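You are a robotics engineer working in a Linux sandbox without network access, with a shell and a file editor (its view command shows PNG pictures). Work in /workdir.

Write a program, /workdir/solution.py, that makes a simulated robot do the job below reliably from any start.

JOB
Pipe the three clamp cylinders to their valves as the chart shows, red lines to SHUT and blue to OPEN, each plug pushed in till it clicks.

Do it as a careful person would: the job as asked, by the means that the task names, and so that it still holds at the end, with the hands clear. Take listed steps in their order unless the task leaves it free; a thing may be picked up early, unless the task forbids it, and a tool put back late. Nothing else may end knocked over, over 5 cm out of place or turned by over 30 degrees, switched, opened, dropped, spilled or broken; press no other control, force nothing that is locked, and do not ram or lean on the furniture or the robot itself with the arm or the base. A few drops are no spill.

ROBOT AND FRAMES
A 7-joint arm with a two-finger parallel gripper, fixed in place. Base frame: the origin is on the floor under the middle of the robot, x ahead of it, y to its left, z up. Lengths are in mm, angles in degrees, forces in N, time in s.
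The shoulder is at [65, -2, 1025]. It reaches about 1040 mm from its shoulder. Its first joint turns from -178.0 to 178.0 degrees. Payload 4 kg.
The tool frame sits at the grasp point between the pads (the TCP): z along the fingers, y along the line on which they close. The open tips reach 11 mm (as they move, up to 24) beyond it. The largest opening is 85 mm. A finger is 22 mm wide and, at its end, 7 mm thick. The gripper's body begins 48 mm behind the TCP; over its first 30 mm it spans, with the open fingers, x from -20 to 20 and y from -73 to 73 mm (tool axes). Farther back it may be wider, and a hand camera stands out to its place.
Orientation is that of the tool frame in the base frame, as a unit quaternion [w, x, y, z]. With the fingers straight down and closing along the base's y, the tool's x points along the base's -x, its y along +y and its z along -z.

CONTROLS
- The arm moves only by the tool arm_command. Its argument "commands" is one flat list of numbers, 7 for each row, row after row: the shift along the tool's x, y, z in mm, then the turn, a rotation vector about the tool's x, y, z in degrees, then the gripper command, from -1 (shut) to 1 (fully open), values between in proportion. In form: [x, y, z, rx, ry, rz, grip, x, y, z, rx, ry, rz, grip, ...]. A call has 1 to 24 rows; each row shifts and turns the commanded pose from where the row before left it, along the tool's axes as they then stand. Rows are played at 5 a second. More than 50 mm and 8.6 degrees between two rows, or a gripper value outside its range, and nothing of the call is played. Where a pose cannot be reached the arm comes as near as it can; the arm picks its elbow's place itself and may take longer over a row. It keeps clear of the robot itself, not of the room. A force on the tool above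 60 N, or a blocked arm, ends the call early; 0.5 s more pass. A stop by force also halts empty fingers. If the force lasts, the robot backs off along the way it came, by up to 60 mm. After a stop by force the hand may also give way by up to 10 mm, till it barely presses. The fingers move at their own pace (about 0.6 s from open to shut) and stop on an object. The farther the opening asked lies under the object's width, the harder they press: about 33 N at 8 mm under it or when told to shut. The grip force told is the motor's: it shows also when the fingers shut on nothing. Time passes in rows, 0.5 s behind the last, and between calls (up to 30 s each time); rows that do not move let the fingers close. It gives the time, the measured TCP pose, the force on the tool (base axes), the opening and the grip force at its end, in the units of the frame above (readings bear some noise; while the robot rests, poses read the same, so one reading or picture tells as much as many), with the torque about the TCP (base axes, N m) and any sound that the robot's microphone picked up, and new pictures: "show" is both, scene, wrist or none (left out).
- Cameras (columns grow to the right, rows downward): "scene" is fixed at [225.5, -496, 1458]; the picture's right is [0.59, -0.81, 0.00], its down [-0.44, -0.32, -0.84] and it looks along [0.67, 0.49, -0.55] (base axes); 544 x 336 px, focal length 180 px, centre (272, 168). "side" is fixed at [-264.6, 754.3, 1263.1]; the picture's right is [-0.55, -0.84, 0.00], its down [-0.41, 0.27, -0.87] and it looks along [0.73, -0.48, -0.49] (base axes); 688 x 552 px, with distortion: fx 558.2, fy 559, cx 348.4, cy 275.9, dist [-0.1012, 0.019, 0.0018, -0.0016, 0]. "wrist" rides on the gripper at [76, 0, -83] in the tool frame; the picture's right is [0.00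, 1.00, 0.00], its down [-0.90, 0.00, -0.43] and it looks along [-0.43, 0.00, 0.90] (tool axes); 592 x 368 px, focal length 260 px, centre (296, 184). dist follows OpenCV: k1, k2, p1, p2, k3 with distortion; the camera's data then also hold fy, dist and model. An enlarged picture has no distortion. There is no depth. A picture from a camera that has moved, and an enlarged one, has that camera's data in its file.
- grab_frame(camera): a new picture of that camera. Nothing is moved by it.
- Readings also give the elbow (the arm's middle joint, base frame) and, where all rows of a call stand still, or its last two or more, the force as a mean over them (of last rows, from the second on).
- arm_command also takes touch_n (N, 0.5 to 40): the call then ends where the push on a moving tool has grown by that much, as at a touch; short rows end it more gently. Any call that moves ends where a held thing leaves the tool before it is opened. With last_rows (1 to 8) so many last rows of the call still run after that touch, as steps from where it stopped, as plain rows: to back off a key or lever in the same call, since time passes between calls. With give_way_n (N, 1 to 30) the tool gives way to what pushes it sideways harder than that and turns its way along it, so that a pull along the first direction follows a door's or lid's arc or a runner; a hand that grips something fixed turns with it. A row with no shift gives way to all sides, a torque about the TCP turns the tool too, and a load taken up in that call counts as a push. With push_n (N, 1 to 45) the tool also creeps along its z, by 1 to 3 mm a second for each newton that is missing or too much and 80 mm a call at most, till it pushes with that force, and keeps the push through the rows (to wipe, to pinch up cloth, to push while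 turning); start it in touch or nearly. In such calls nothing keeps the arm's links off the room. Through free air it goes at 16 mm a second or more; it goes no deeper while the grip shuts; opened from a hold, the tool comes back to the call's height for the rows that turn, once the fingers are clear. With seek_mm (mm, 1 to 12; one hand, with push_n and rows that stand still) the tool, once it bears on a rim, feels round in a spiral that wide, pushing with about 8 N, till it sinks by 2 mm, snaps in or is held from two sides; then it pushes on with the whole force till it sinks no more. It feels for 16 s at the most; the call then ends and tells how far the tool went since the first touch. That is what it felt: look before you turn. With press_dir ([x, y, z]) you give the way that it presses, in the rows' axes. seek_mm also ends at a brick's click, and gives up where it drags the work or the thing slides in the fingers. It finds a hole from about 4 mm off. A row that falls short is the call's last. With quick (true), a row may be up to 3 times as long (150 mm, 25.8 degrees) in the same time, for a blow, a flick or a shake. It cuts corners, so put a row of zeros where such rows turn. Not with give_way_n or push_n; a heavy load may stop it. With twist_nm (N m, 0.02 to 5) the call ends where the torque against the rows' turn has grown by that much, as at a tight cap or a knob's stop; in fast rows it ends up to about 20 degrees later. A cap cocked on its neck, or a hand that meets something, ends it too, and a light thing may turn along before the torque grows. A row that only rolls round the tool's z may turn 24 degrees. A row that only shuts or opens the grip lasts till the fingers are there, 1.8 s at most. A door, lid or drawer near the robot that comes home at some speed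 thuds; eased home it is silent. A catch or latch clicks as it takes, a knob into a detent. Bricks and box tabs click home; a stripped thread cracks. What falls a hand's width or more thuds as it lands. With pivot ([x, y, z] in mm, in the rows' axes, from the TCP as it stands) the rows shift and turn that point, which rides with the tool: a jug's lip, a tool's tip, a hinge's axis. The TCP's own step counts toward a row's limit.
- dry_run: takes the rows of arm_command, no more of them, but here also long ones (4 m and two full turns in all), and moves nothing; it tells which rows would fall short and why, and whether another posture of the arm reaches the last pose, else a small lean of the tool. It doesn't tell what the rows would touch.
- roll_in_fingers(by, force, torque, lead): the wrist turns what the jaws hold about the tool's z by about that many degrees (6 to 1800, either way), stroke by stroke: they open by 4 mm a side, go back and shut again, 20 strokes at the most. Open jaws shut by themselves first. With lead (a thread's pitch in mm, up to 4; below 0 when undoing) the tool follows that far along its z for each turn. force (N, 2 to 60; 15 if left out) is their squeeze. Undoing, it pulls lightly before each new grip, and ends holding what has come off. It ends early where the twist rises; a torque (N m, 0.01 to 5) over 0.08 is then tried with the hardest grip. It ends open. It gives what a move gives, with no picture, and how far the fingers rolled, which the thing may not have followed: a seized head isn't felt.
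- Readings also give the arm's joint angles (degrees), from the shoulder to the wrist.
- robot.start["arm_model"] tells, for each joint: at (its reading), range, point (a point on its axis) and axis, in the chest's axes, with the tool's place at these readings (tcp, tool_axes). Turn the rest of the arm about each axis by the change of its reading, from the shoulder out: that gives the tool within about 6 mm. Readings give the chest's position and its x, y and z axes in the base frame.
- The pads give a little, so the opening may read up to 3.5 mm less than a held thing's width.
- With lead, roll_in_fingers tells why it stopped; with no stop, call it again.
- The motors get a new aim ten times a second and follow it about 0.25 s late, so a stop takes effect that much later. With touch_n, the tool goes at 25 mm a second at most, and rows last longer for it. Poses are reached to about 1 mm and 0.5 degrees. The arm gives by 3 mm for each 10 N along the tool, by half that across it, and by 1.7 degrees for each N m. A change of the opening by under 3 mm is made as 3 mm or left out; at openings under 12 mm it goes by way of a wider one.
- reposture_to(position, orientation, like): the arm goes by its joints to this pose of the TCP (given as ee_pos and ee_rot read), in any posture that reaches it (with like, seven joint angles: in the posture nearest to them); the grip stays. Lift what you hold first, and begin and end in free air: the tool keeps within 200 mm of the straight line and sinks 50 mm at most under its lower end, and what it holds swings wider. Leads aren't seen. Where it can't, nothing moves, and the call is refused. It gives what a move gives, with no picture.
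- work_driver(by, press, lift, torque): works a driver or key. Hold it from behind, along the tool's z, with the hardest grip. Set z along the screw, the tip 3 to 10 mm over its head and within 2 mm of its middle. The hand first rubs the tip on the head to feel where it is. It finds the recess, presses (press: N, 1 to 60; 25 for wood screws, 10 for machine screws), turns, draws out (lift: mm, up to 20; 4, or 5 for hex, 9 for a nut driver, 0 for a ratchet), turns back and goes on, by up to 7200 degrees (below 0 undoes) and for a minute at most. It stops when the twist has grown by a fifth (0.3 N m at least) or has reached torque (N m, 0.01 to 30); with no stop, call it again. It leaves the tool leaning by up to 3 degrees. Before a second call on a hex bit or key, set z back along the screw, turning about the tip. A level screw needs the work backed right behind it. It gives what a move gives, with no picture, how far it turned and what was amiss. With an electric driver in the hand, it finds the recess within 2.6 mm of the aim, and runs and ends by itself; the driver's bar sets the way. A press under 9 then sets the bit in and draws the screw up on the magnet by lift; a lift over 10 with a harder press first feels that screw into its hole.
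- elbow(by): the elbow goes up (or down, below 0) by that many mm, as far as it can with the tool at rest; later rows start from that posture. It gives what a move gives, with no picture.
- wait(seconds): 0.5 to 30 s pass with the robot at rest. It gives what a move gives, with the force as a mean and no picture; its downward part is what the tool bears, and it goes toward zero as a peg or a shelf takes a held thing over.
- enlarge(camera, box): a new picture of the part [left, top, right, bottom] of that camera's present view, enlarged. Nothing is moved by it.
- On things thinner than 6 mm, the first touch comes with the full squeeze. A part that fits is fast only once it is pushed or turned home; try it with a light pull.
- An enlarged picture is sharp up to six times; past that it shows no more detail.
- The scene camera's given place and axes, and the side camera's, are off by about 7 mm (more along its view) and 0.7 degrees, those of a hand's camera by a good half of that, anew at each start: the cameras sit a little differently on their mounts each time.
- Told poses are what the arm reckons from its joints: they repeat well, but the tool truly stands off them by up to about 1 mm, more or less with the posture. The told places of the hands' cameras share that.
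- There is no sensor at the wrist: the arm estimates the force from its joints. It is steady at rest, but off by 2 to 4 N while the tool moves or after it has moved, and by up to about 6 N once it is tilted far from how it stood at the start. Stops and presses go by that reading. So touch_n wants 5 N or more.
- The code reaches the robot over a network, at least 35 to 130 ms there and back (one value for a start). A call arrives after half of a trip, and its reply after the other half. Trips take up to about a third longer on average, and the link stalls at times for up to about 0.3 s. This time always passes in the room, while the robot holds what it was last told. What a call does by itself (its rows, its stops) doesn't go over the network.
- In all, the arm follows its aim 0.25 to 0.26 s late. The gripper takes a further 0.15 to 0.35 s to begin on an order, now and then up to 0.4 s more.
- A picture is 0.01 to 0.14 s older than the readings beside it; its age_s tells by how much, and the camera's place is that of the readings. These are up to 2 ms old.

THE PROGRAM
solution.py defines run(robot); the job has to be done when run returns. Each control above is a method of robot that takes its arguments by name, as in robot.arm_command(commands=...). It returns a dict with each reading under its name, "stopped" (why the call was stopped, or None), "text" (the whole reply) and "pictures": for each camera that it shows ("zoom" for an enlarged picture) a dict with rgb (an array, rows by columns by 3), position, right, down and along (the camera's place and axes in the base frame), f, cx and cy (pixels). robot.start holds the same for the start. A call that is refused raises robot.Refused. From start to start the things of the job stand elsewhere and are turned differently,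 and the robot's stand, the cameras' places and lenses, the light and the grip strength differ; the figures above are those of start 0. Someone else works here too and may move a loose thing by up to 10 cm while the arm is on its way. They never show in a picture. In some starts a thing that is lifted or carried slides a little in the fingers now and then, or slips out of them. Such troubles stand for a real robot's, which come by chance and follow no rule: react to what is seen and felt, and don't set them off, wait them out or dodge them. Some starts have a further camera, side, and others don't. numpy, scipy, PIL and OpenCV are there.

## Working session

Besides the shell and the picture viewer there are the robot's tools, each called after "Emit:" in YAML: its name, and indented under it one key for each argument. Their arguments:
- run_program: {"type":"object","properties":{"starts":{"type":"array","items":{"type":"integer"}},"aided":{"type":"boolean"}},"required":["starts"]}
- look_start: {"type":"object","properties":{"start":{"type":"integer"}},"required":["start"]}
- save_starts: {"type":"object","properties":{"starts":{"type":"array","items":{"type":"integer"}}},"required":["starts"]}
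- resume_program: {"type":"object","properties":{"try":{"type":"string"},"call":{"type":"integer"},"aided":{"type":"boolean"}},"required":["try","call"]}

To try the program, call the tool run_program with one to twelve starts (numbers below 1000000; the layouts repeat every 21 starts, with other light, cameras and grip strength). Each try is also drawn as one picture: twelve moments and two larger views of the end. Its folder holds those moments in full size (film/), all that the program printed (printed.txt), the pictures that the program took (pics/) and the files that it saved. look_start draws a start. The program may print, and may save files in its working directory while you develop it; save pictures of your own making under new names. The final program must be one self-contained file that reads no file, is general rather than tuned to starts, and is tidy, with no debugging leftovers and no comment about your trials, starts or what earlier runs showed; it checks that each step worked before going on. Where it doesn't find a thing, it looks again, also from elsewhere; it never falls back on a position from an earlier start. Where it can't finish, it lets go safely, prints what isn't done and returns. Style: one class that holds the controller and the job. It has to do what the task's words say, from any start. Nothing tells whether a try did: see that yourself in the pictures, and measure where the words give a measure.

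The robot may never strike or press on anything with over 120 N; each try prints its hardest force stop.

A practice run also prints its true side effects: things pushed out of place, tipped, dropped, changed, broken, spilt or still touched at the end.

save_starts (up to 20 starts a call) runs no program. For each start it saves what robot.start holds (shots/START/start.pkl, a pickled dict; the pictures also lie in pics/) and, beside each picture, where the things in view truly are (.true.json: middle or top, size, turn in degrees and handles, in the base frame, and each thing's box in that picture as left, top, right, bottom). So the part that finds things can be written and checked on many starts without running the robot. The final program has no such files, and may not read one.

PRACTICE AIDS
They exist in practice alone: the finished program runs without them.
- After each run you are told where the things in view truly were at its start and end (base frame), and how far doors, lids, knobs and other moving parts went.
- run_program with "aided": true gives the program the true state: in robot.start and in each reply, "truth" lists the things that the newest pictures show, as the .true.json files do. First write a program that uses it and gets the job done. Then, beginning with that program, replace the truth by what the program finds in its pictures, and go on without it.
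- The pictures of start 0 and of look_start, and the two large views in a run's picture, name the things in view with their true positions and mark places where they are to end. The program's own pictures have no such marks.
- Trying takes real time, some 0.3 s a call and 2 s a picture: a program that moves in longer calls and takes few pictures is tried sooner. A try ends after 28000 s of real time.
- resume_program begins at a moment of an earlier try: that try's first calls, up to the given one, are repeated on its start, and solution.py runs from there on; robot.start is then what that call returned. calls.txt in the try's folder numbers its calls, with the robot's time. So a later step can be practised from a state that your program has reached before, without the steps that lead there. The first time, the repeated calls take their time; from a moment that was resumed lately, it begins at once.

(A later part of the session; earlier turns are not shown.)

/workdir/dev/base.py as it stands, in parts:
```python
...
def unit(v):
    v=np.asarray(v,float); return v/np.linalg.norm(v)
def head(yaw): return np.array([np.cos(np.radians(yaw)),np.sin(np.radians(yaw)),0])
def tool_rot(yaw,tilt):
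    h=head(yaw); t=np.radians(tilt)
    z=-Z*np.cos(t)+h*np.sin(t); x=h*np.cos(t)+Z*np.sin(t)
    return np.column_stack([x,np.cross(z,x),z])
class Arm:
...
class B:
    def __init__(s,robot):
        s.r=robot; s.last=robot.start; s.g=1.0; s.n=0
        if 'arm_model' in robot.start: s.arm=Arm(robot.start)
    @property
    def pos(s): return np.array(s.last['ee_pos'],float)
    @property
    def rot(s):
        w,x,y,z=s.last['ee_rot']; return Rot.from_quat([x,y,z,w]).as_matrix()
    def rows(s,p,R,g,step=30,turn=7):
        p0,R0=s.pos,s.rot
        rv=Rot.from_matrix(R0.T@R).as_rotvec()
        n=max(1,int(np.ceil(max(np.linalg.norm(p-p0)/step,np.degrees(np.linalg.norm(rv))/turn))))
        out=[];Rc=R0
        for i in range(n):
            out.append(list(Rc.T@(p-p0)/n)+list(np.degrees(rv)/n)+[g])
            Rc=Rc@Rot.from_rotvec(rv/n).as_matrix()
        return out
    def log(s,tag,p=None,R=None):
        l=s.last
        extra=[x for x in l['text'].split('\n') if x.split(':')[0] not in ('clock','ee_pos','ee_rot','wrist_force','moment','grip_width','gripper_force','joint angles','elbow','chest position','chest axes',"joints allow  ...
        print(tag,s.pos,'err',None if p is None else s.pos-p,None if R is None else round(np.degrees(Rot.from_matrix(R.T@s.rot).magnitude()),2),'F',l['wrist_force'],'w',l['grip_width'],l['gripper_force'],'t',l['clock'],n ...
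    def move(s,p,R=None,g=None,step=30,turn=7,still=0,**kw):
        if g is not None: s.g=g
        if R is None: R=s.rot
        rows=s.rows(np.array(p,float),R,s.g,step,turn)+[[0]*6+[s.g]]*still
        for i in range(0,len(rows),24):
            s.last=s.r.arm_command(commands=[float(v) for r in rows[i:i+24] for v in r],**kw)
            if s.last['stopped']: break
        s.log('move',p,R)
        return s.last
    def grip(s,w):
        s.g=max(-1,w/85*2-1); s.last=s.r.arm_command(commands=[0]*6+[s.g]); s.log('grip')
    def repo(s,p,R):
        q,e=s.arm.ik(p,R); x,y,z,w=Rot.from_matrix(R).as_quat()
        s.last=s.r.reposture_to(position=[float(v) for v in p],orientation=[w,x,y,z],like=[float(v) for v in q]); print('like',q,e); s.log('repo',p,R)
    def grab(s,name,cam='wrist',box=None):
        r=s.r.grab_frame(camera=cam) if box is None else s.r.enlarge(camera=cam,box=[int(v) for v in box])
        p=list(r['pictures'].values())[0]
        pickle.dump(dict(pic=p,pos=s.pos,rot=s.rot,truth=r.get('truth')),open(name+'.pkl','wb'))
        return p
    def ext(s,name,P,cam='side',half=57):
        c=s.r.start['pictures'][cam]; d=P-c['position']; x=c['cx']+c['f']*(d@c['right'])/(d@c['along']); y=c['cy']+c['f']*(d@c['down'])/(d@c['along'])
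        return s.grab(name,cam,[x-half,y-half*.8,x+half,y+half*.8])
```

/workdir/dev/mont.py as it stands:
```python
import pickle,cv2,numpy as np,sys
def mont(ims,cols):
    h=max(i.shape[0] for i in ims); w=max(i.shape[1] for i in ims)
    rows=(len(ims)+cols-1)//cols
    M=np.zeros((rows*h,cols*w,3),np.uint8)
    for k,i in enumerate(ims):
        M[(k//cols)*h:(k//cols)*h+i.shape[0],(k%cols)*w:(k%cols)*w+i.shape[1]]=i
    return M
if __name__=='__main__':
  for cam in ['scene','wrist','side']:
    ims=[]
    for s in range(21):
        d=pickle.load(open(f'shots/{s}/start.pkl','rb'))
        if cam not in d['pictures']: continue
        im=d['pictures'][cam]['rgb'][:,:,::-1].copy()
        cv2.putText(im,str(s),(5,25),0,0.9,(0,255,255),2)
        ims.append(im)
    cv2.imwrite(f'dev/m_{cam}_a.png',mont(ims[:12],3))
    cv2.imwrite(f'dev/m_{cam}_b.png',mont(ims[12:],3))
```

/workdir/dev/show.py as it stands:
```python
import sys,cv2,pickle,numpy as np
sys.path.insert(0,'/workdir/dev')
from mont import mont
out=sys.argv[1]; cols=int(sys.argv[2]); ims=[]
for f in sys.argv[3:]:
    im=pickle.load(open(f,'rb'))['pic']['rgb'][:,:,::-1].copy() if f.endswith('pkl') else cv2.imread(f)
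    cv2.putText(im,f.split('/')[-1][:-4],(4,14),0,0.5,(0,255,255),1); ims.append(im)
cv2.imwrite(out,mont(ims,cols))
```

```bash
cd /workdir/runs/005_start0; cut -c1-150 printed.txt | head -18; python3 ../../dev/show.py ../../dev/v.png 3 g12.pkl g16.pkl h0.pkl h1.pkl h2.pkl h4.pkl
```

```text
s [342.3 530.3 796.7] err None None F [0.5, 1.8, 0.7] w 16.0 32.9 t 24.6 [ 78  44  15 105  11   5 -34]  ['mean force: [0.36, 1.72, 0.76]']
move [345.8 534.9 799.6] err [ 0.7  0.4 -0.1] 0.42 F [-0.5, 1.0, 0.6] w 16.0 32.7 t 25.9 [ 77  44  15 104  11   6 -34]  ['mean force: [-0.41, 1.08, 0.
move [347.  536.3 800.4] err [-0.2 -0.4  0.7] 0.38 F [0.2, 1.8, 1.5] w 16.0 32.2 t 27.1 [ 78  44  16 104  11   6 -34]  ['mean force: [0.08, 1.95, 1.42
move [347.4 537.9 798.9] err [-1.3 -0.2 -0.8] 0.32 F [-1.2, 0.8, 1.1] w 16.0 32.6 t 28.2 [ 78  44  16 103  11   6 -35]  ['mean force: [-0.91, 1.02, 1.
move [348.4 537.6 799. ] err [-1.7 -1.9 -0.7] 0.72 F [-6.9, -2.8, 1.0] w 16.0 32.9 t 29.4 [ 76  44  14 103  11   6 -34]  ['mean force: [-6.84, -2.73, 
move [348.1 538.1 799.2] err [-3.4 -2.8 -0.5] 0.98 F [-10.9, -8.1, 2.3] w 16.0 33.0 t 30.7 [ 76  44  14 102  11   8 -34]  ['mean force: [-10.86, -8.0,
move [348.  538.5 796.7] err [-4.9 -3.8 -3. ] 0.77 F [-17.5, -13.2, 2.8] w 16.0 32.9 t 31.9 [ 77  45  15 102  11   7 -34]  ['mean force: [-17.69, -12.
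move [356.4 546.7 801.1] err [2.1 3.  1.4] 0.43 F [-13.6, -10.3, -2.1] w 14.1 32.7 t 33.2 [ 76  45  14 101  11   7 -34]  ['mean force: [-13.67, -10.06
move [356.5 546.7 801.2] err [0.8 1.6 1.5] 0.5 F [-12.0, -9.2, -0.9] w 14.1 32.9 t 34.4 [ 76  45  14 101  11   7 -34]  ['mean force: [-11.94, -8.74, -
move [356.5 546.8 801.1] err [-0.6  0.2  1.4] 0.4 F [-12.9, -10.9, 1.3] w 14.1 32.8 t 35.6 [ 76  45  14 101  11   8 -34]  ['mean force: [-12.81, -11.0
move [357.6 547.4 799. ] err [-1.  -0.6 -0.7] 0.23 F [-14.7, -11.4, 1.9] w 14.1 33.0 t 36.8 [ 75  45  14 100  11   8 -33]  ['mean force: [-14.87, -11.
move [358.  548.  798.7] err [-2.  -1.4 -1. ] 0.64 F [-16.6, -13.3, 1.1] w 14.1 32.3 t 38.0 [ 75  45  14 100  11   9 -33]  ['mean force: [-16.45, -13.
move [358.2 547.9 798.6] err [-3.2 -2.9 -1.1] 0.5 F [-22.1, -19.1, 3.2] w 14.1 33.1 t 39.2 [ 75  45  13 100  11   8 -33]  ['mean force: [-22.08, -18.9
move [358.2 548.1 798.7] err [-4.6 -4.1 -1. ] 1.14 F [-27.6, -23.7, 6.0] w 14.1 32.6 t 40.4 [ 75  45  13  99  11  10 -33]  ['mean force: [-27.7, -23.9
clock: 40.4
ee_pos: [358.2, 548.1, 798.7]
ee_rot: [-0.093, 0.893, 0.373, 0.232]
wrist_force: [-27.6, -23.7, 6.0]
```

View /workdir/dev/v.png

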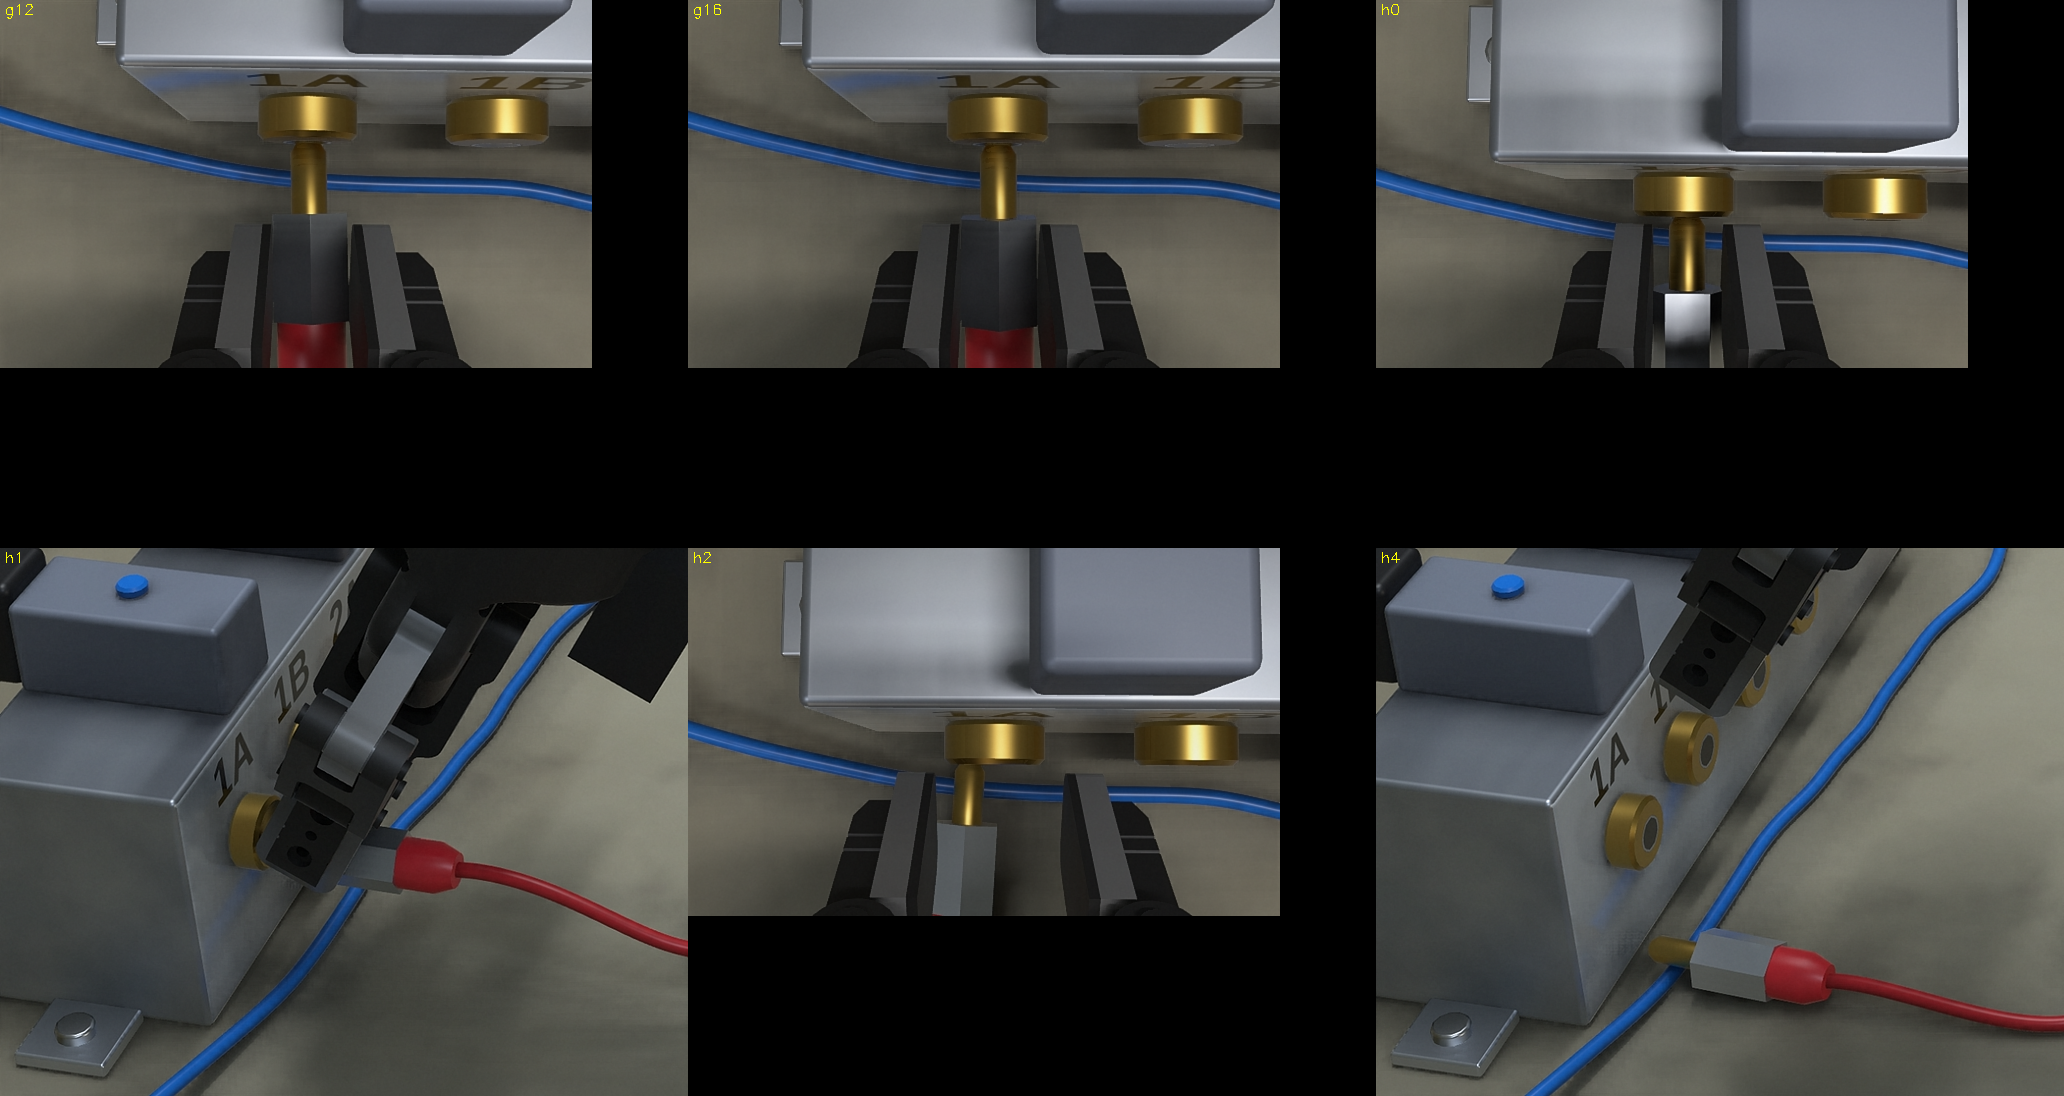

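```bash
cd /workdir/dev; cat > t3.py <<'E'
from base import *
L=lambda r,n:pickle.load(open(f'/workdir/runs/{r}_start0/{n}.pkl','rb'))
def ray(p,x,y): return np.array(p['position']),unit(p['along']+p['right']*(x-p['cx'])/p['f']+p['down']*(y-p['cy'])/p['f'])
def tri(rs):
    A=sum(np.eye(3)-np.outer(d,d) for o,d in rs); b=sum((np.eye(3)-np.outer(d,d))@o for o,d in rs); return np.linalg.solve(A,b)
u=unit([1,1,0]); v=unit([-1,1,0]); C=np.array([425,286,740.]);W=np.array([u,v,[0,0,1]])
s=L('004','f2')['pic']; w=L('004','f1')['pic']
def onv(r,vv):
    o,d=r; t=(vv-(o-C)@v)/(d@v); return W@(o+t*d-C)
print('true plug',W@(np.array([350,539,774])-C))
for nm,px in [('tip',(346,322)),('hole',(306,300)),('bootend',(538,334))]:
    print(nm,onv(ray(s,*px),232))
for nm,px in [('tip',(901-592,1247-1104)),('hole',(894-592,1196-1104))]:
    o,d=ray(w,*px); print(nm,W@(o+d*(774-o[2])/d[2]-C))
E
python3 t3.py; python3 -c "
import pickle,cv2
im=pickle.load(open('/workdir/runs/004_start0/f2.pkl','rb'))['pic']['rgb'][230:400,240:600,::-1]
cv2.imwrite('v.png',cv2.resize(im,None,fx=3,fy=3,interpolation=cv2.INTER_CUBIC))"
```

```text
true plug [125.9 231.9  34. ]
tip [165.6 232.   23.8]
hole [175.3 232.   29. ]
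bootend [115.7 232.   28.2]
tip [151.2 228.9  34. ]
hole [160.6 230.2  34. ]
```

View /workdir/dev/v.png

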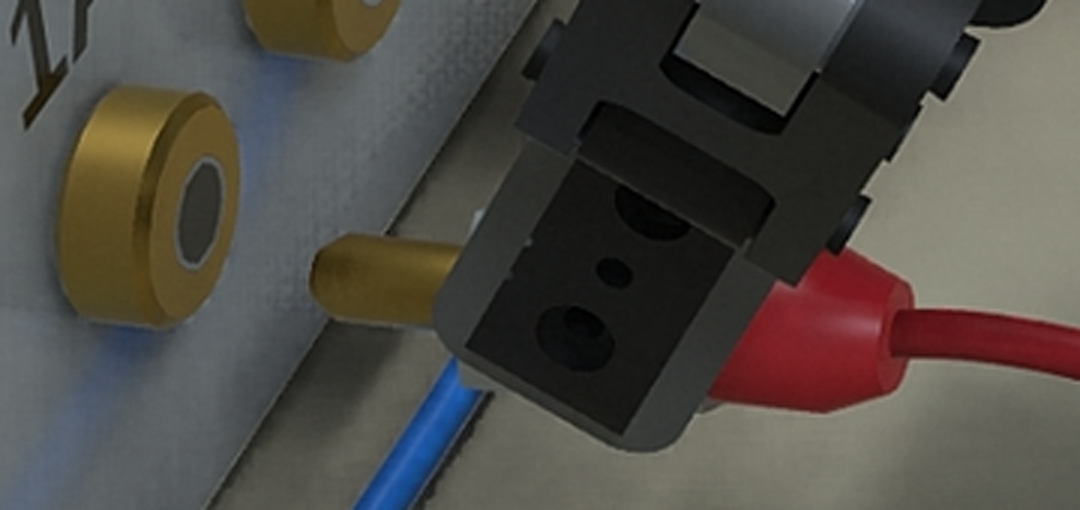

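```bash
cd /workdir; python3 - <<'E'
s=open('dev/base.py').read()
s=s.replace("""        if 'arm_model' in robot.start: s.arm=Arm(robot.start)
""","""        if 'arm_model' in robot.start: s.arm=Arm(robot.start)
        s.sync()
    def sync(s): s.cp,s.cR=s.pos,s.rot
""")
s=s.replace("p0,R0=s.pos,s.rot","p0,R0=s.cp,s.cR").replace("if R is None: R=s.rot","if R is None: R=s.cR")
s=s.replace("""        s.log('move',p,R)
""","""        s.cp,s.cR=np.array(p,float),R
        if s.last['stopped'] or 'out of reach' in s.last['text']: s.sync()
        s.log('move',p,R)
""")
s=s.replace("print('like',q,e);","s.cp,s.cR=np.array(p,float),R; print('like',q,e);")
s=s.replace("if x.split(':')[0] not in (","if x.split(':')[0] not in ('mean force',")
s+='''    def held(s):
        t=[t for t in s.r.grab_frame(camera='wrist')['truth'] if 'plug' in t['name']]
        t=min(t,key=lambda t:np.linalg.norm(t['centre']-s.pos)); print('  truth',t['centre'],t['yaw'],t['tilt'],t['foot_top_z'],'in tool',s.rot.T@(t['centre']-s.pos)); return t
'''
open('dev/base.py','w').write(s)
E
cat dev/base.py > solution.py; cat >> solution.py <<'E'
def run(robot):
    b=B(robot)
    u=unit([1,1,0]); v=unit([-1,1,0]); c=np.array([425,286,740.])
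    CAM=np.array([76,0,-84.])
    R=tool_rot(45,25); b.repo(c+Z*350-R@CAM,R)
    P=np.array([194,604,747.]); yaw=134
    R=tool_rot(yaw,15); G=P+head(yaw)*1-R[:,2]*19.5
    b.move(G+Z*40,R,g=-0.4,still=2)
    b.move(G+Z*10,R,still=2)
    b.move(G-Z*15,R,step=2,touch_n=6)
    b.move(b.pos+Z*1.5,R,still=2); b.grip(0); b.held(); b.ext('c4',P)
    b.move(b.cp+Z*60,R); b.held(); b.grab('d1',box=[222,170,370,262]); b.ext('d2',b.pos)
    port=c+u*161+v*231+Z*40
    R=tool_rot(45,15); 
    b.move(port-u*60-R[:,2]*19.5+Z*30,R); b.held()
    b.move(port-u*35-R[:,2]*19.5,R,still=2); b.held(); b.grab('f0'); b.grab('f1',box=[222,170,370,262]); b.grab('f2','side',[160,310,280,400])
    p=b.cp
    for k in range(1,12): b.move(p-u*k*2,R,still=1)
    for k in range(1,6): b.move(p-u*22+Z*k*0.5,R,still=1)
    for k in range(1,6): b.move(p-u*22+Z*2.5+v*k*0.5,R,still=1)
E
```

```text
(no output)
```

Emit:
run_program:
  starts: [0]
  aided: true

```text
start 0: the program ran to its end; ended at 43 s after 40 calls; force stops 0; side effects: al red3 a is still touched; picture: runs/006_start0/film.png
truly, at the start (base frame, mm): red air line middle [348.0, 256.0, 743.0]; red air plug middle [146.0, 456.0, 747.0], turned 45.0 degrees; red air plug middle [550.0, 55.0, 747.0], turned 45.0 degrees; red air line middle [407.0, 300.0, 743.0]; red air plug middle [193.0, 488.0, 747.0], turned 49.0 degrees; red air plug middle [621.0, 112.0, 747.0], turned 49.0 degrees; red air line middle [394.0, 401.0, 743.0]; red air plug middle [194.0, 604.0, 747.0], turned 44.0 degrees; red air plug middle [593.0, 197.0, 747.0], turned 44.0 degrees; blue air line middle [462.0, 223.0, 743.0]; blue air plug middle [253.0, 416.0, 747.0], turned 47.0 degrees; blue air plug middle [672.0, 30.0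, 747.0], turned 47.0 degrees; blue air line middle [516.0, 253.0, 743.0]; blue air plug middle [321.0, 461.0, 747.0], turned 43.0 degrees; blue air plug middle [710.0, 45.0, 747.0], turned 43.0 degrees; blue air line middle [487.0, 421.0, 743.0]
truly, at the end (base frame, mm): red air line middle [348.0, 256.0, 743.0]; red air plug middle [146.0, 456.0, 747.0], turned 45.0 degrees; red air plug middle [550.0, 55.0, 747.0], turned 45.0 degrees; red air line middle [407.0, 300.0, 743.0]; red air plug middle [193.0, 488.0, 747.0], turned 49.0 degrees; red air plug middle [621.0, 112.0, 747.0], turned 49.0 degrees; red air line middle [422.0, 383.0, 750.0]; red air plug middle [333.0, 525.0, 782.0], turned -45.0 degrees; red air plug middle [605.0, 184.0, 747.0], turned 42.0 degrees; blue air line middle [462.0, 223.0, 743.0]; blue air plug middle [253.0, 416.0, 747.0], turned 47.0 degrees; blue air plug middle [672.0, 30.0, 747.0], turned 47.0 degrees; blue air line middle [516.0, 252.0, 743.0]; blue air plug middle [319.0, 458.0, 747.0], turned 48.0 degrees; blue air plug middle [710.0, 45.0, 747.0], turned 43.0 degrees; blue air line middle [487.0, 421.0, 743.0]
 [-0.7  0.   0.3] 0.27 F [-0.4, 1.0, -0.9] w 16.0 33.0 t 22.7 [ 71  46  12  88  -7  32 -14]  
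move [343.2 532.5 799.1] err [-1.2  0.5  0.3] 0.27 F [0.3, 1.3, -0.5] w 16.0 32.7 t 23.7 [ 72  46  12  89  -7  32 -14]  
move [342.3 530.5 799.3] err [-0.6 -0.1  0.5] 0.27 F [0.5, 2.4, -0.2] w 16.0 32.7 t 24.7 [ 72  46  12  89  -7  31 -14]  
move [340.6 529.5 799. ] err [-0.9  0.3  0.2] 0.27 F [0.9, 2.3, 1.0] w 16.0 32.7 t 25.7 [ 72  46  12  90  -7  31 -14]  
move [339.4 528.3 799. ] err [-0.7  0.5  0.2] 0.27 F [0.7, 3.8, 1.8] w 16.0 32.8 t 26.7 [ 72  46  12  90  -7  31 -14]  
move [338.3 527.1 798.5] err [-0.4  0.7 -0.3] 0.27 F [-0.4, 2.7, 1.4] w 16.0 32.9 t 27.7 [ 72  45  12  90  -7  31 -14]  
move [337.4 525.2 798.8] err [ 0.1  0.2 -0. ] 0.27 F [-0.8, 2.9, 2.0] w 16.0 32.6 t 28.7 [ 72  45  12  91  -7  30 -14]  
move [335.8 524.  798.7] err [-0.1  0.4 -0.1] 0.27 F [-0.4, 2.9, 2.2] w 16.0 33.0 t 29.7 [ 72  45  12  91  -7  30 -14]  
move [334.1 523.3 798.8] err [-0.4  1.2 -0. ] 0.27 F [0.1, 2.6, 1.9] w 16.0 32.6 t 30.7 [ 72  45  12  92  -7  30 -14]  
move [333.1 521.3 798.9] err [0.1 0.6 0.1] 0.27 F [0.3, 2.5, 1.9] w 16.0 32.5 t 31.7 [ 72  45  12  92  -7  30 -14]  
move [331.3 519.9 799. ] err [-0.3  0.6  0.2] 0.27 F [1.2, 2.5, 1.6] w 16.0 32.9 t 32.7 [ 72  44  12  92  -7  30 -14]  
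move [331.5 520.1 799.9] err [-0.1  0.8  0.6] 0.27 F [1.6, 2.3, 1.3] w 16.0 32.5 t 33.7 [ 72  44  12  92  -7  30 -14]  
move [331.4 520.  799.7] err [-0.2  0.7 -0.1] 0.27 F [1.6, 2.3, 1.3] w 16.0 33.3 t 34.7 [ 72  44  12  92  -7  30 -14]  
move [331.5 520.4 800.7] err [-0.1  1.1  0.4] 0.27 F [2.1, 1.5, 0.7] w 16.0 33.1 t 35.7 [ 72  44  12  92  -7  30 -14]  
move [331.4 520.3 800.6] err [-0.2  1.  -0.2] 0.27 F [2.2, 1.6, 0.6] w 16.0 33.3 t 36.7 [ 72  44  12  92  -7  30 -14]  
move [330.7 519.6 801.8] err [-0.9  0.3  0.5] 0.27 F [2.3, 2.4, 0.3] w 16.0 33.5 t 37.7 [ 72  44  12  93  -7  30 -14]  
move [330.7 519.5 801.6] err [-0.6 -0.2  0.3] 0.27 F [2.3, 2.3, 0.3] w 16.0 33.6 t 38.7 [ 72  44  12  93  -7  30 -14]  
move [330.  520.3 801.4] err [-0.9  0.3  0.1] 0.27 F [1.9, 2.2, -0.6] w 16.0 32.4 t 39.7 [ 73  44  12  92  -7  30 -14]  
move [330.  520.3 801.4] err [-0.6 -0.1  0.1] 0.27 F [1.7, 2.3, -0.5] w 16.0 32.3 t 40.7 [ 73  44  12  92  -7  30 -14]  
move [329.5 521.3 801.5] err [-0.7  0.6  0.2] 0.27 F [2.0, 2.2, -0.5] w 16.0 32.7 t 41.6 [ 73  44  12  92  -7  30 -14]  
move [329.4 521.2 801.5] err [-0.5  0.1  0.2] 0.27 F [1.7, 2.1, -0.5] w 16.0 32.4 t 42.6 [ 73  44  12  92  -7  30 -14]
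```

```bash
cd /workdir/runs/006_start0; cut -c1-150 printed.txt | head -18; python3 ../../dev/show.py ../../dev/v.png 3 c4.pkl d2.pkl f2.pkl d1.pkl f0.pkl f1.pkl; cat calls.txt | head -24 | tr '\n' ';'
```

```text
like [ 34.    6.   -0.  119.1  -9.1  30.6  17.8] 1.5017166749395802e-12
repo [402.1 261.9 982.1] err [ 0.7 -0.5  0.3] 0.1 F [-2.4, -0.3, -0.8] w 85.3 0.0 t 5.3 [ 35   6   2 119  -9  31  18]  
move [197.4 601.2 805.4] err [ 0.6  0.1 -0.4] 0.16 F [0.4, 2.3, -1.4] w 25.2 0.0 t 9.3 [ 58  53 -23  76   7  47  58]  
move [197.5 600.9 775.5] err [ 0.7 -0.2 -0.3] 0.14 F [-1.2, 2.5, -0.2] w 25.2 0.0 t 10.5 [ 59  56 -23  76   7  43  58]  
move [197.5 601.4 766.2] err [ 0.7  0.3 15.4] 0.14 F [1.0, 1.4, 2.6] w 25.2 0.3 t 12.6 [ 59  57 -22  76   8  42  58] stopped in row 8: the force on th
move [196.9 600.8 766.9] err [-0.6 -0.6 -0.8] 0.14 F [0.4, 2.3, 1.3] w 25.2 0.1 t 13.8 [ 59  56 -22  77   8  42  58]  
grip [196.9 600.8 766.9] err None None F [0.5, 2.5, 1.3] w 16.0 32.5 t 15.0 [ 59  56 -22  77   8  42  58]  
  truth [193.0, 604.0, 747.0] 44.0 90 [737.0, 758.0] in tool [-0.3 -0.6 20.5]
move [197.2 600.5 827.9] err [-0.3 -0.9  0.2] 0.18 F [-2.0, 0.9, -2.0] w 16.0 32.5 t 16.2 [ 58  51 -24  75   7  49  58]  
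  truth [194.0, 604.0, 808.0] 44.0 90 [797.0, 818.0] in tool [-0.6  0.2 20.4]
move [329.1 517.4 828.8] err [-0.4  0.2 -0. ] 0.13 F [-0.2, 1.4, -0.4] w 16.4 32.7 t 19.8 [ 73  41  13  92  -6  33 -14]  
  truth [333.0, 521.0, 809.0] -44.0 90 [799.0, 820.0] in tool [-0.   0.2 20.5]
move [346.6 534.7 798.8] err [-0.6 -0.2 -0. ] 0.27 F [-0.9, 0.8, 0.3] w 16.0 32.7 t 21.3 [ 71  46  12  88  -7  32 -13]  
  truth [350.0, 538.0, 779.0] -44.0 90 [768.0, 789.0] in tool [-0.6  0.1 20.3]
move [345.1 533.5 799.1] err [-0.7  0.   0.3] 0.27 F [-0.4, 1.0, -0.9] w 16.0 33.0 t 22.7 [ 71  46  12  88  -7  32 -14]  
move [343.2 532.5 799.1] err [-1.2  0.5  0.3] 0.27 F [0.3, 1.3, -0.5] w 16.0 32.7 t 23.7 [ 72  46  12  89  -7  32 -14]  
move [342.3 530.5 799.3] err [-0.6 -0.1  0.5] 0.27 F [0.5, 2.4, -0.2] w 16.0 32.7 t 24.7 [ 72  46  12  89  -7  31 -14]  
move [340.6 529.5 799. ] err [-0.9  0.3  0.2] 0.27 F [0.9, 2.3, 1.0] w 16.0 32.7 t 25.7 [ 72  46  12  90  -7  31 -14]  
1 5.3 s reposture_to;2 9.3 s arm_command;3 10.5 s arm_command;4 12.6 s arm_command;5 13.8 s arm_command;6 15.0 s arm_command;7 15.1 s grab_frame;8 15.2 s enlarge;9 16.2 s arm_command;10 16.3 s grab_frame;11 16.4 s enlarge;12 16.6 s enlarge;13 19.8 s arm_command;14 19.9 s grab_frame;15 21.3 s arm_command;16 21.4 s grab_frame;17 21.5 s grab_frame;18 21.6 s enlarge;19 21.7 s enlarge;20 22.7 s arm_command;21 23.7 s arm_command;22 24.7 s arm_command;23 25.7 s arm_command;24 26.7 s arm_command;
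```

View /workdir/dev/v.png

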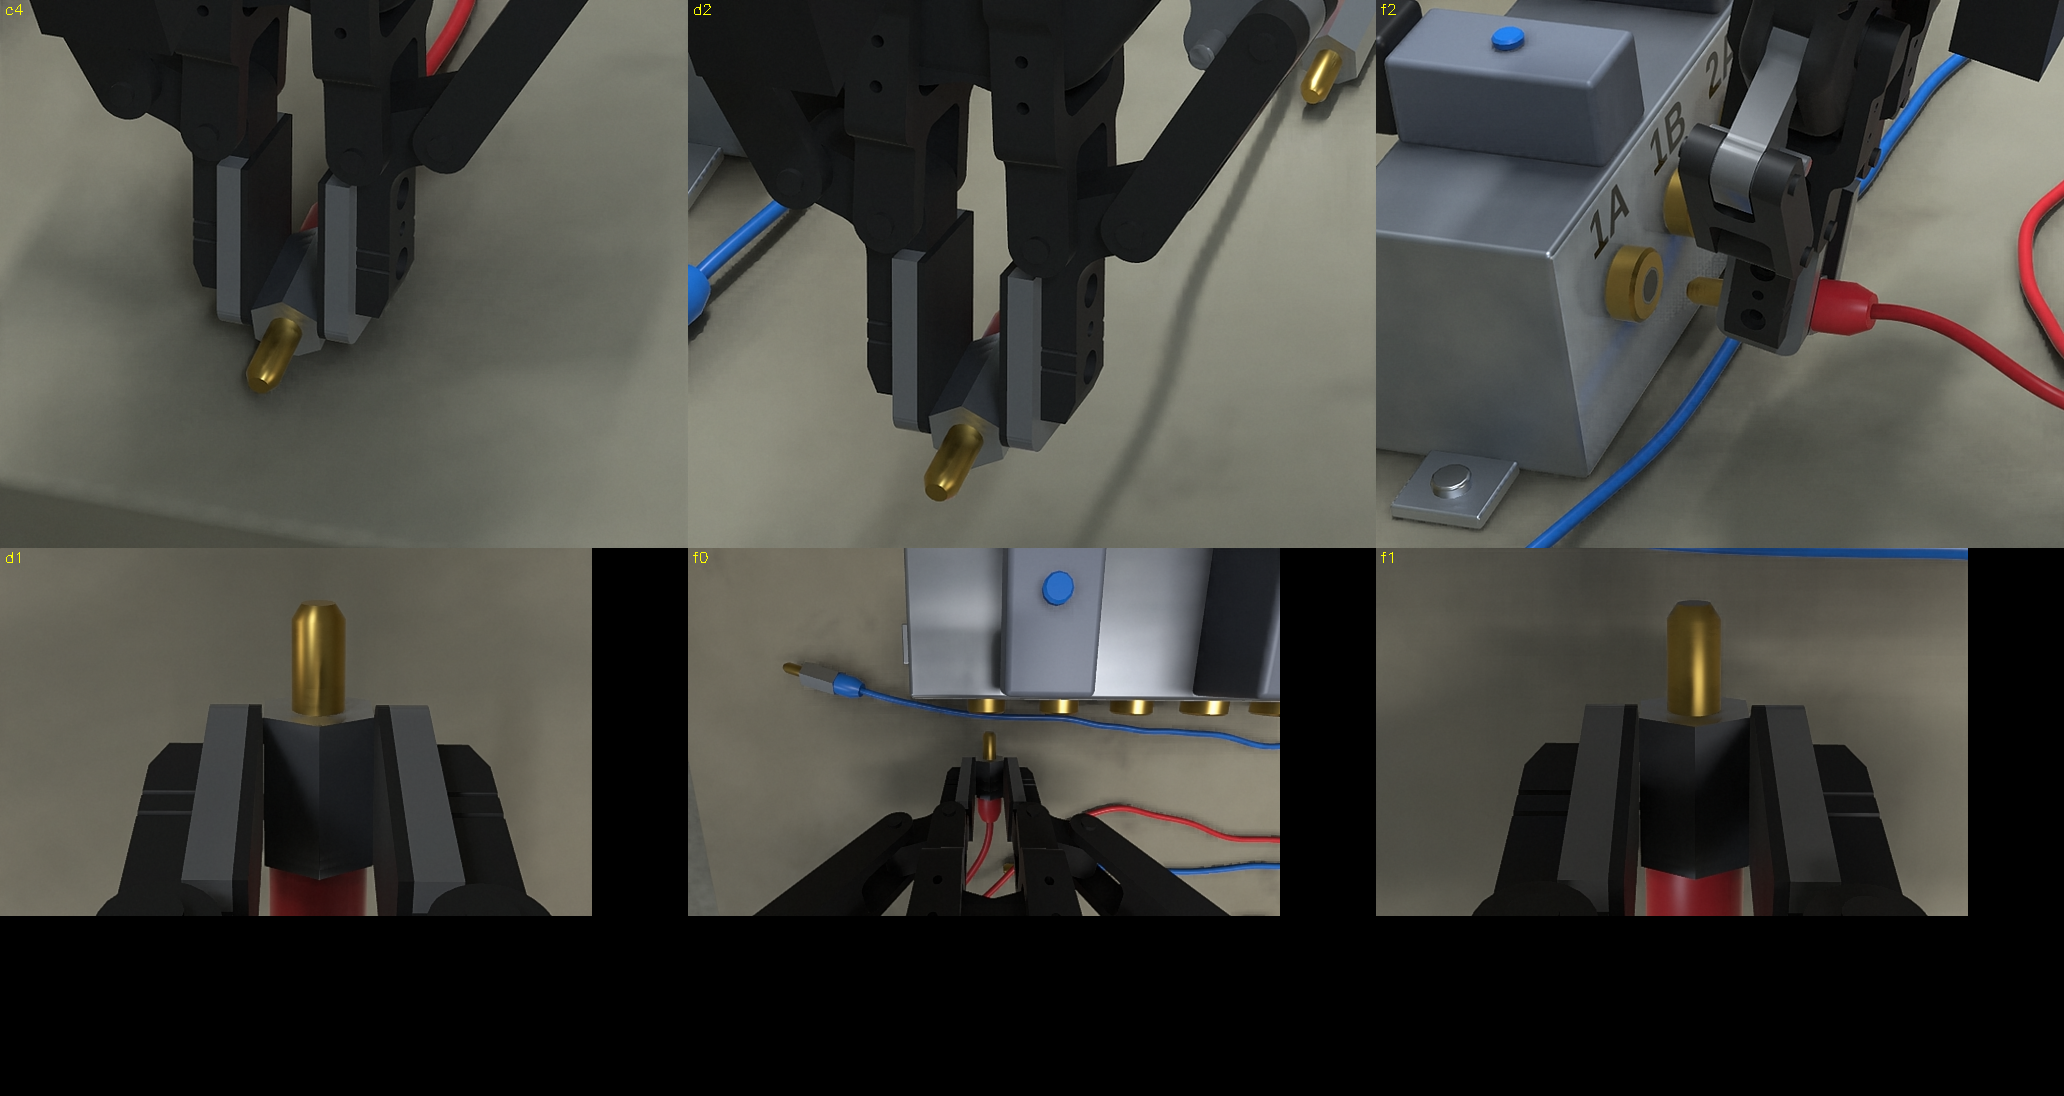

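```bash
cd /workdir; cat dev/base.py > solution.py; cat >> solution.py <<'E'
def run(robot):
    b=B(robot); b.g=-1; b.last=robot.arm_command(commands=[0]*6+[-1]); b.log('s')
    u=unit([1,1,0]); v=unit([-1,1,0]); c=np.array([425,286,740.])
    port=c+u*161+v*231+Z*40
    R=tool_rot(45,15); b.cp=port-u*35-R[:,2]*19.5; b.cR=R
    p=b.cp+Z*1+v*1.4
    b.move(p+u*6,R,still=1)
    for k in np.arange(9,32,1.5):
        r=b.move(p+u*k,R,still=2); print('    along',round((b.pos-p)@u,1),'cmd',k,'F',round(np.array(r['mean force'])@u,1))
        if k in (12,18): b.grab(f'g{k}','side',[160,310,280,400])
        if 'click' in r['text'] or np.linalg.norm(r['wrist_force'])>22: print(r['text'],list(r)); break
    b.held()
    b.grab('h0',box=[222,170,370,262]); b.grab('h1','side',[160,310,280,400])
    b.move(b.pos-u*2,R,still=2)
    b.move(b.cp-u*2,R,still=2)
    b.move(b.pos,R,still=2)
    b.grip(24); b.grab('h2',box=[222,170,370,262]); b.move(b.cp-R[:,2]*60,R); b.grab('h3'); b.grab('h4','side',[160,310,280,400]); b.held()
E
```

```text
(no output)
```

Emit:
resume_program:
  try: "runs/006_start0"
  call: 19
  aided: true

```text
start 0: the program ran to its end; ended at 50 s after 32 calls; force stops 0; side effects: none; picture: runs/007_start0/film.png
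truly, at the start (base frame, mm): red air line middle [348.0, 256.0, 743.0]; red air plug middle [146.0, 456.0, 747.0], turned 45.0 degrees; red air plug middle [550.0, 55.0, 747.0], turned 45.0 degrees; red air line middle [407.0, 300.0, 743.0]; red air plug middle [193.0, 488.0, 747.0], turned 49.0 degrees; red air plug middle [621.0, 112.0, 747.0], turned 49.0 degrees; red air line middle [394.0, 401.0, 743.0]; red air plug middle [194.0, 604.0, 747.0], turned 44.0 degrees; red air plug middle [593.0, 197.0, 747.0], turned 44.0 degrees; blue air line middle [462.0, 223.0, 743.0]; blue air plug middle [253.0, 416.0, 747.0], turned 47.0 degrees; blue air plug middle [672.0, 30.0, 747.0], turned 47.0 degrees; blue air line middle [516.0, 253.0, 743.0]; blue air plug middle [321.0, 461.0, 747.0], turned 43.0 degrees; blue air plug middle [710.0, 45.0, 747.0], turned 43.0 degrees; blue air line middle [487.0, 421.0, 743.0]
truly, at the end (base frame, mm): red air line middle [348.0, 256.0, 743.0]; red air plug middle [146.0, 456.0, 747.0], turned 45.0 degrees; red air plug middle [550.0, 55.0, 747.0], turned 45.0 degrees; red air line middle [407.0, 300.0, 743.0]; red air plug middle [193.0, 488.0, 747.0], turned 49.0 degrees; red air plug middle [621.0, 112.0, 747.0], turned 49.0 degrees; red air line middle [434.0, 386.0, 749.0]; red air plug middle [364.0, 555.0, 780.0], turned -44.0 degrees; red air plug middle [610.0, 176.0, 747.0], turned 35.0 degrees; blue air line middle [462.0, 223.0, 743.0]; blue air plug middle [253.0, 416.0, 747.0], turned 47.0 degrees; blue air plug middle [672.0, 30.0, 747.0], turned 47.0 degrees; blue air line middle [516.0, 252.0, 743.0]; blue air plug middle [319.0, 458.0, 747.0], turned 48.0 degrees; blue air plug middle [710.0, 45.0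, 747.0], turned 43.0 degrees; blue air line middle [487.0, 421.0, 743.0]
9.6 [ 71  48  12  85  -7  34 -13]  
    along 13.0 cmd 15.0 F -1.3
move [355.3 546.2 800.2] err [-2.6 -1.3  0.4] 0.38 F [-3.7, -0.2, 3.2] w 16.0 32.7 t 30.8 [ 70  48  12  84  -7  34 -13]  
    along 13.8 cmd 16.5 F -2.7
move [355.8 546.4 800.1] err [-3.1 -2.2  0.3] 0.49 F [-4.0, -0.7, 3.4] w 16.0 32.6 t 32.0 [ 70  48  12  84  -7  35 -13]  
    along 14.2 cmd 18.0 F -3.4
move [357.5 548.2 800.1] err [-2.5 -1.4  0.3] 0.38 F [-3.3, -0.1, 1.9] w 16.0 33.3 t 33.3 [ 70  48  12  84  -7  35 -13]  
    along 16.7 cmd 19.5 F -2.1
move [357.8 548.6 800.1] err [-3.2 -2.1  0.3] 0.49 F [-4.2, -1.2, 1.9] w 16.0 32.9 t 34.5 [ 70  48  12  84  -7  35 -13]  
    along 17.2 cmd 21.0 F -3.6
move [358.3 549.1 800.1] err [-3.8 -2.7  0.3] 0.49 F [-5.1, -3.5, 2.5] w 16.0 32.0 t 35.7 [ 70  48  12  83  -7  35 -13]  
    along 17.9 cmd 22.5 F -6.0
move [358.6 549.6 800.2] err [-4.6 -3.2  0.4] 0.56 F [-5.9, -5.7, 3.4] w 16.0 32.6 t 36.9 [ 70  48  12  83  -7  36 -13]  
    along 18.5 cmd 24.0 F -8.2
move [358.9 549.7 800.1] err [-5.3 -4.2  0.3] 0.61 F [-6.7, -6.9, 4.0] w 16.0 32.6 t 38.1 [ 70  48  12  83  -7  36 -13]  
    along 18.8 cmd 25.5 F -9.7
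move [359.1 550.  800.1] err [-6.2 -5.   0.3] 0.75 F [-7.7, -8.0, 4.8] w 16.0 33.7 t 39.3 [ 70  49  12  82  -7  36 -13]  
    along 19.1 cmd 27.0 F -11.2
move [359.4 550.5 800.1] err [-6.9 -5.5  0.3] 0.84 F [-8.4, -8.5, 5.6] w 16.0 32.4 t 40.5 [ 70  49  12  82  -7  36 -13]  
    along 19.7 cmd 28.5 F -12.2
move [361.  552.  800.2] err [-6.4 -5.1  0.4] 0.72 F [-8.1, -8.8, 6.3] w 16.0 33.1 t 41.7 [ 70  49  12  82  -7  37 -13]  
    along 21.9 cmd 30.0 F -12.3
move [361.1 552.1 800.3] err [-7.4 -6.   0.5] 1.05 F [-9.9, -11.1, 6.0] w 16.0 32.5 t 42.9 [ 70  49  12  81  -7  37 -13]  
    along 22.0 cmd 31.5 F -14.9
  truth [364.0, 555.0, 780.0] -46.0 89 [769.0, 791.0] in tool [-0.9 -0.1 20.7]
move [360.8 551.8 799.9] err [ 1.1  1.1 -0.4] 0.35 F [2.7, 2.4, -2.5] w 16.0 33.0 t 44.4 [ 71  48  13  83  -8  35 -12]  
move [360.7 551.7 799.8] err [ 2.4  2.4 -0.5] 0.5 F [4.9, 5.1, -3.6] w 16.0 33.0 t 45.6 [ 71  48  13  84  -8  34 -12]  
move [360.8 551.7 799.9] err [0.1 0.  0.1] 0.35 F [2.5, 2.0, -1.3] w 16.0 32.4 t 46.8 [ 71  48  13  83  -8  35 -12]  
grip [359.8 551.1 799.9] err None None F [3.0, 1.3, -1.1] w 23.5 0.1 t 48.0 [ 71  48  13  83  -8  35 -12]  
move [348.1 540.5 857.4] err [-1.6 -0.2 -0.4] 0.29 F [-1.2, 2.7, 0.6] w 23.5 0.0 t 49.2 [ 72  42  14  84  -7  40 -13]  
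  truth [364.0, 555.0, 780.0] -44.0 91 [769.0, 791.0] in tool [ 0.4  1.1 80.3]
```

```bash
cd /workdir/runs/007_start0; grep -E "along|truth|click" printed.txt | cut -c1-250; python3 ../../dev/show.py ../../dev/v.png 3 g12.0.pkl h0.pkl h1.pkl h2.pkl h3.pkl h4.pkl
```

```text
    along 8.8 cmd 9.0 F 1.2
    along 10.2 cmd 10.5 F 1.8
    along 11.6 cmd 12.0 F 2.3
    along 12.3 cmd 13.5 F 0.8
    along 13.0 cmd 15.0 F -1.3
    along 13.8 cmd 16.5 F -2.7
    along 14.2 cmd 18.0 F -3.4
    along 16.7 cmd 19.5 F -2.1
    along 17.2 cmd 21.0 F -3.6
    along 17.9 cmd 22.5 F -6.0
    along 18.5 cmd 24.0 F -8.2
    along 18.8 cmd 25.5 F -9.7
    along 19.1 cmd 27.0 F -11.2
    along 19.7 cmd 28.5 F -12.2
    along 21.9 cmd 30.0 F -12.3
    along 22.0 cmd 31.5 F -14.9
  truth [364.0, 555.0, 780.0] -46.0 89 [769.0, 791.0] in tool [-0.9 -0.1 20.7]
  truth [364.0, 555.0, 780.0] -44.0 91 [769.0, 791.0] in tool [ 0.4  1.1 80.3]
```

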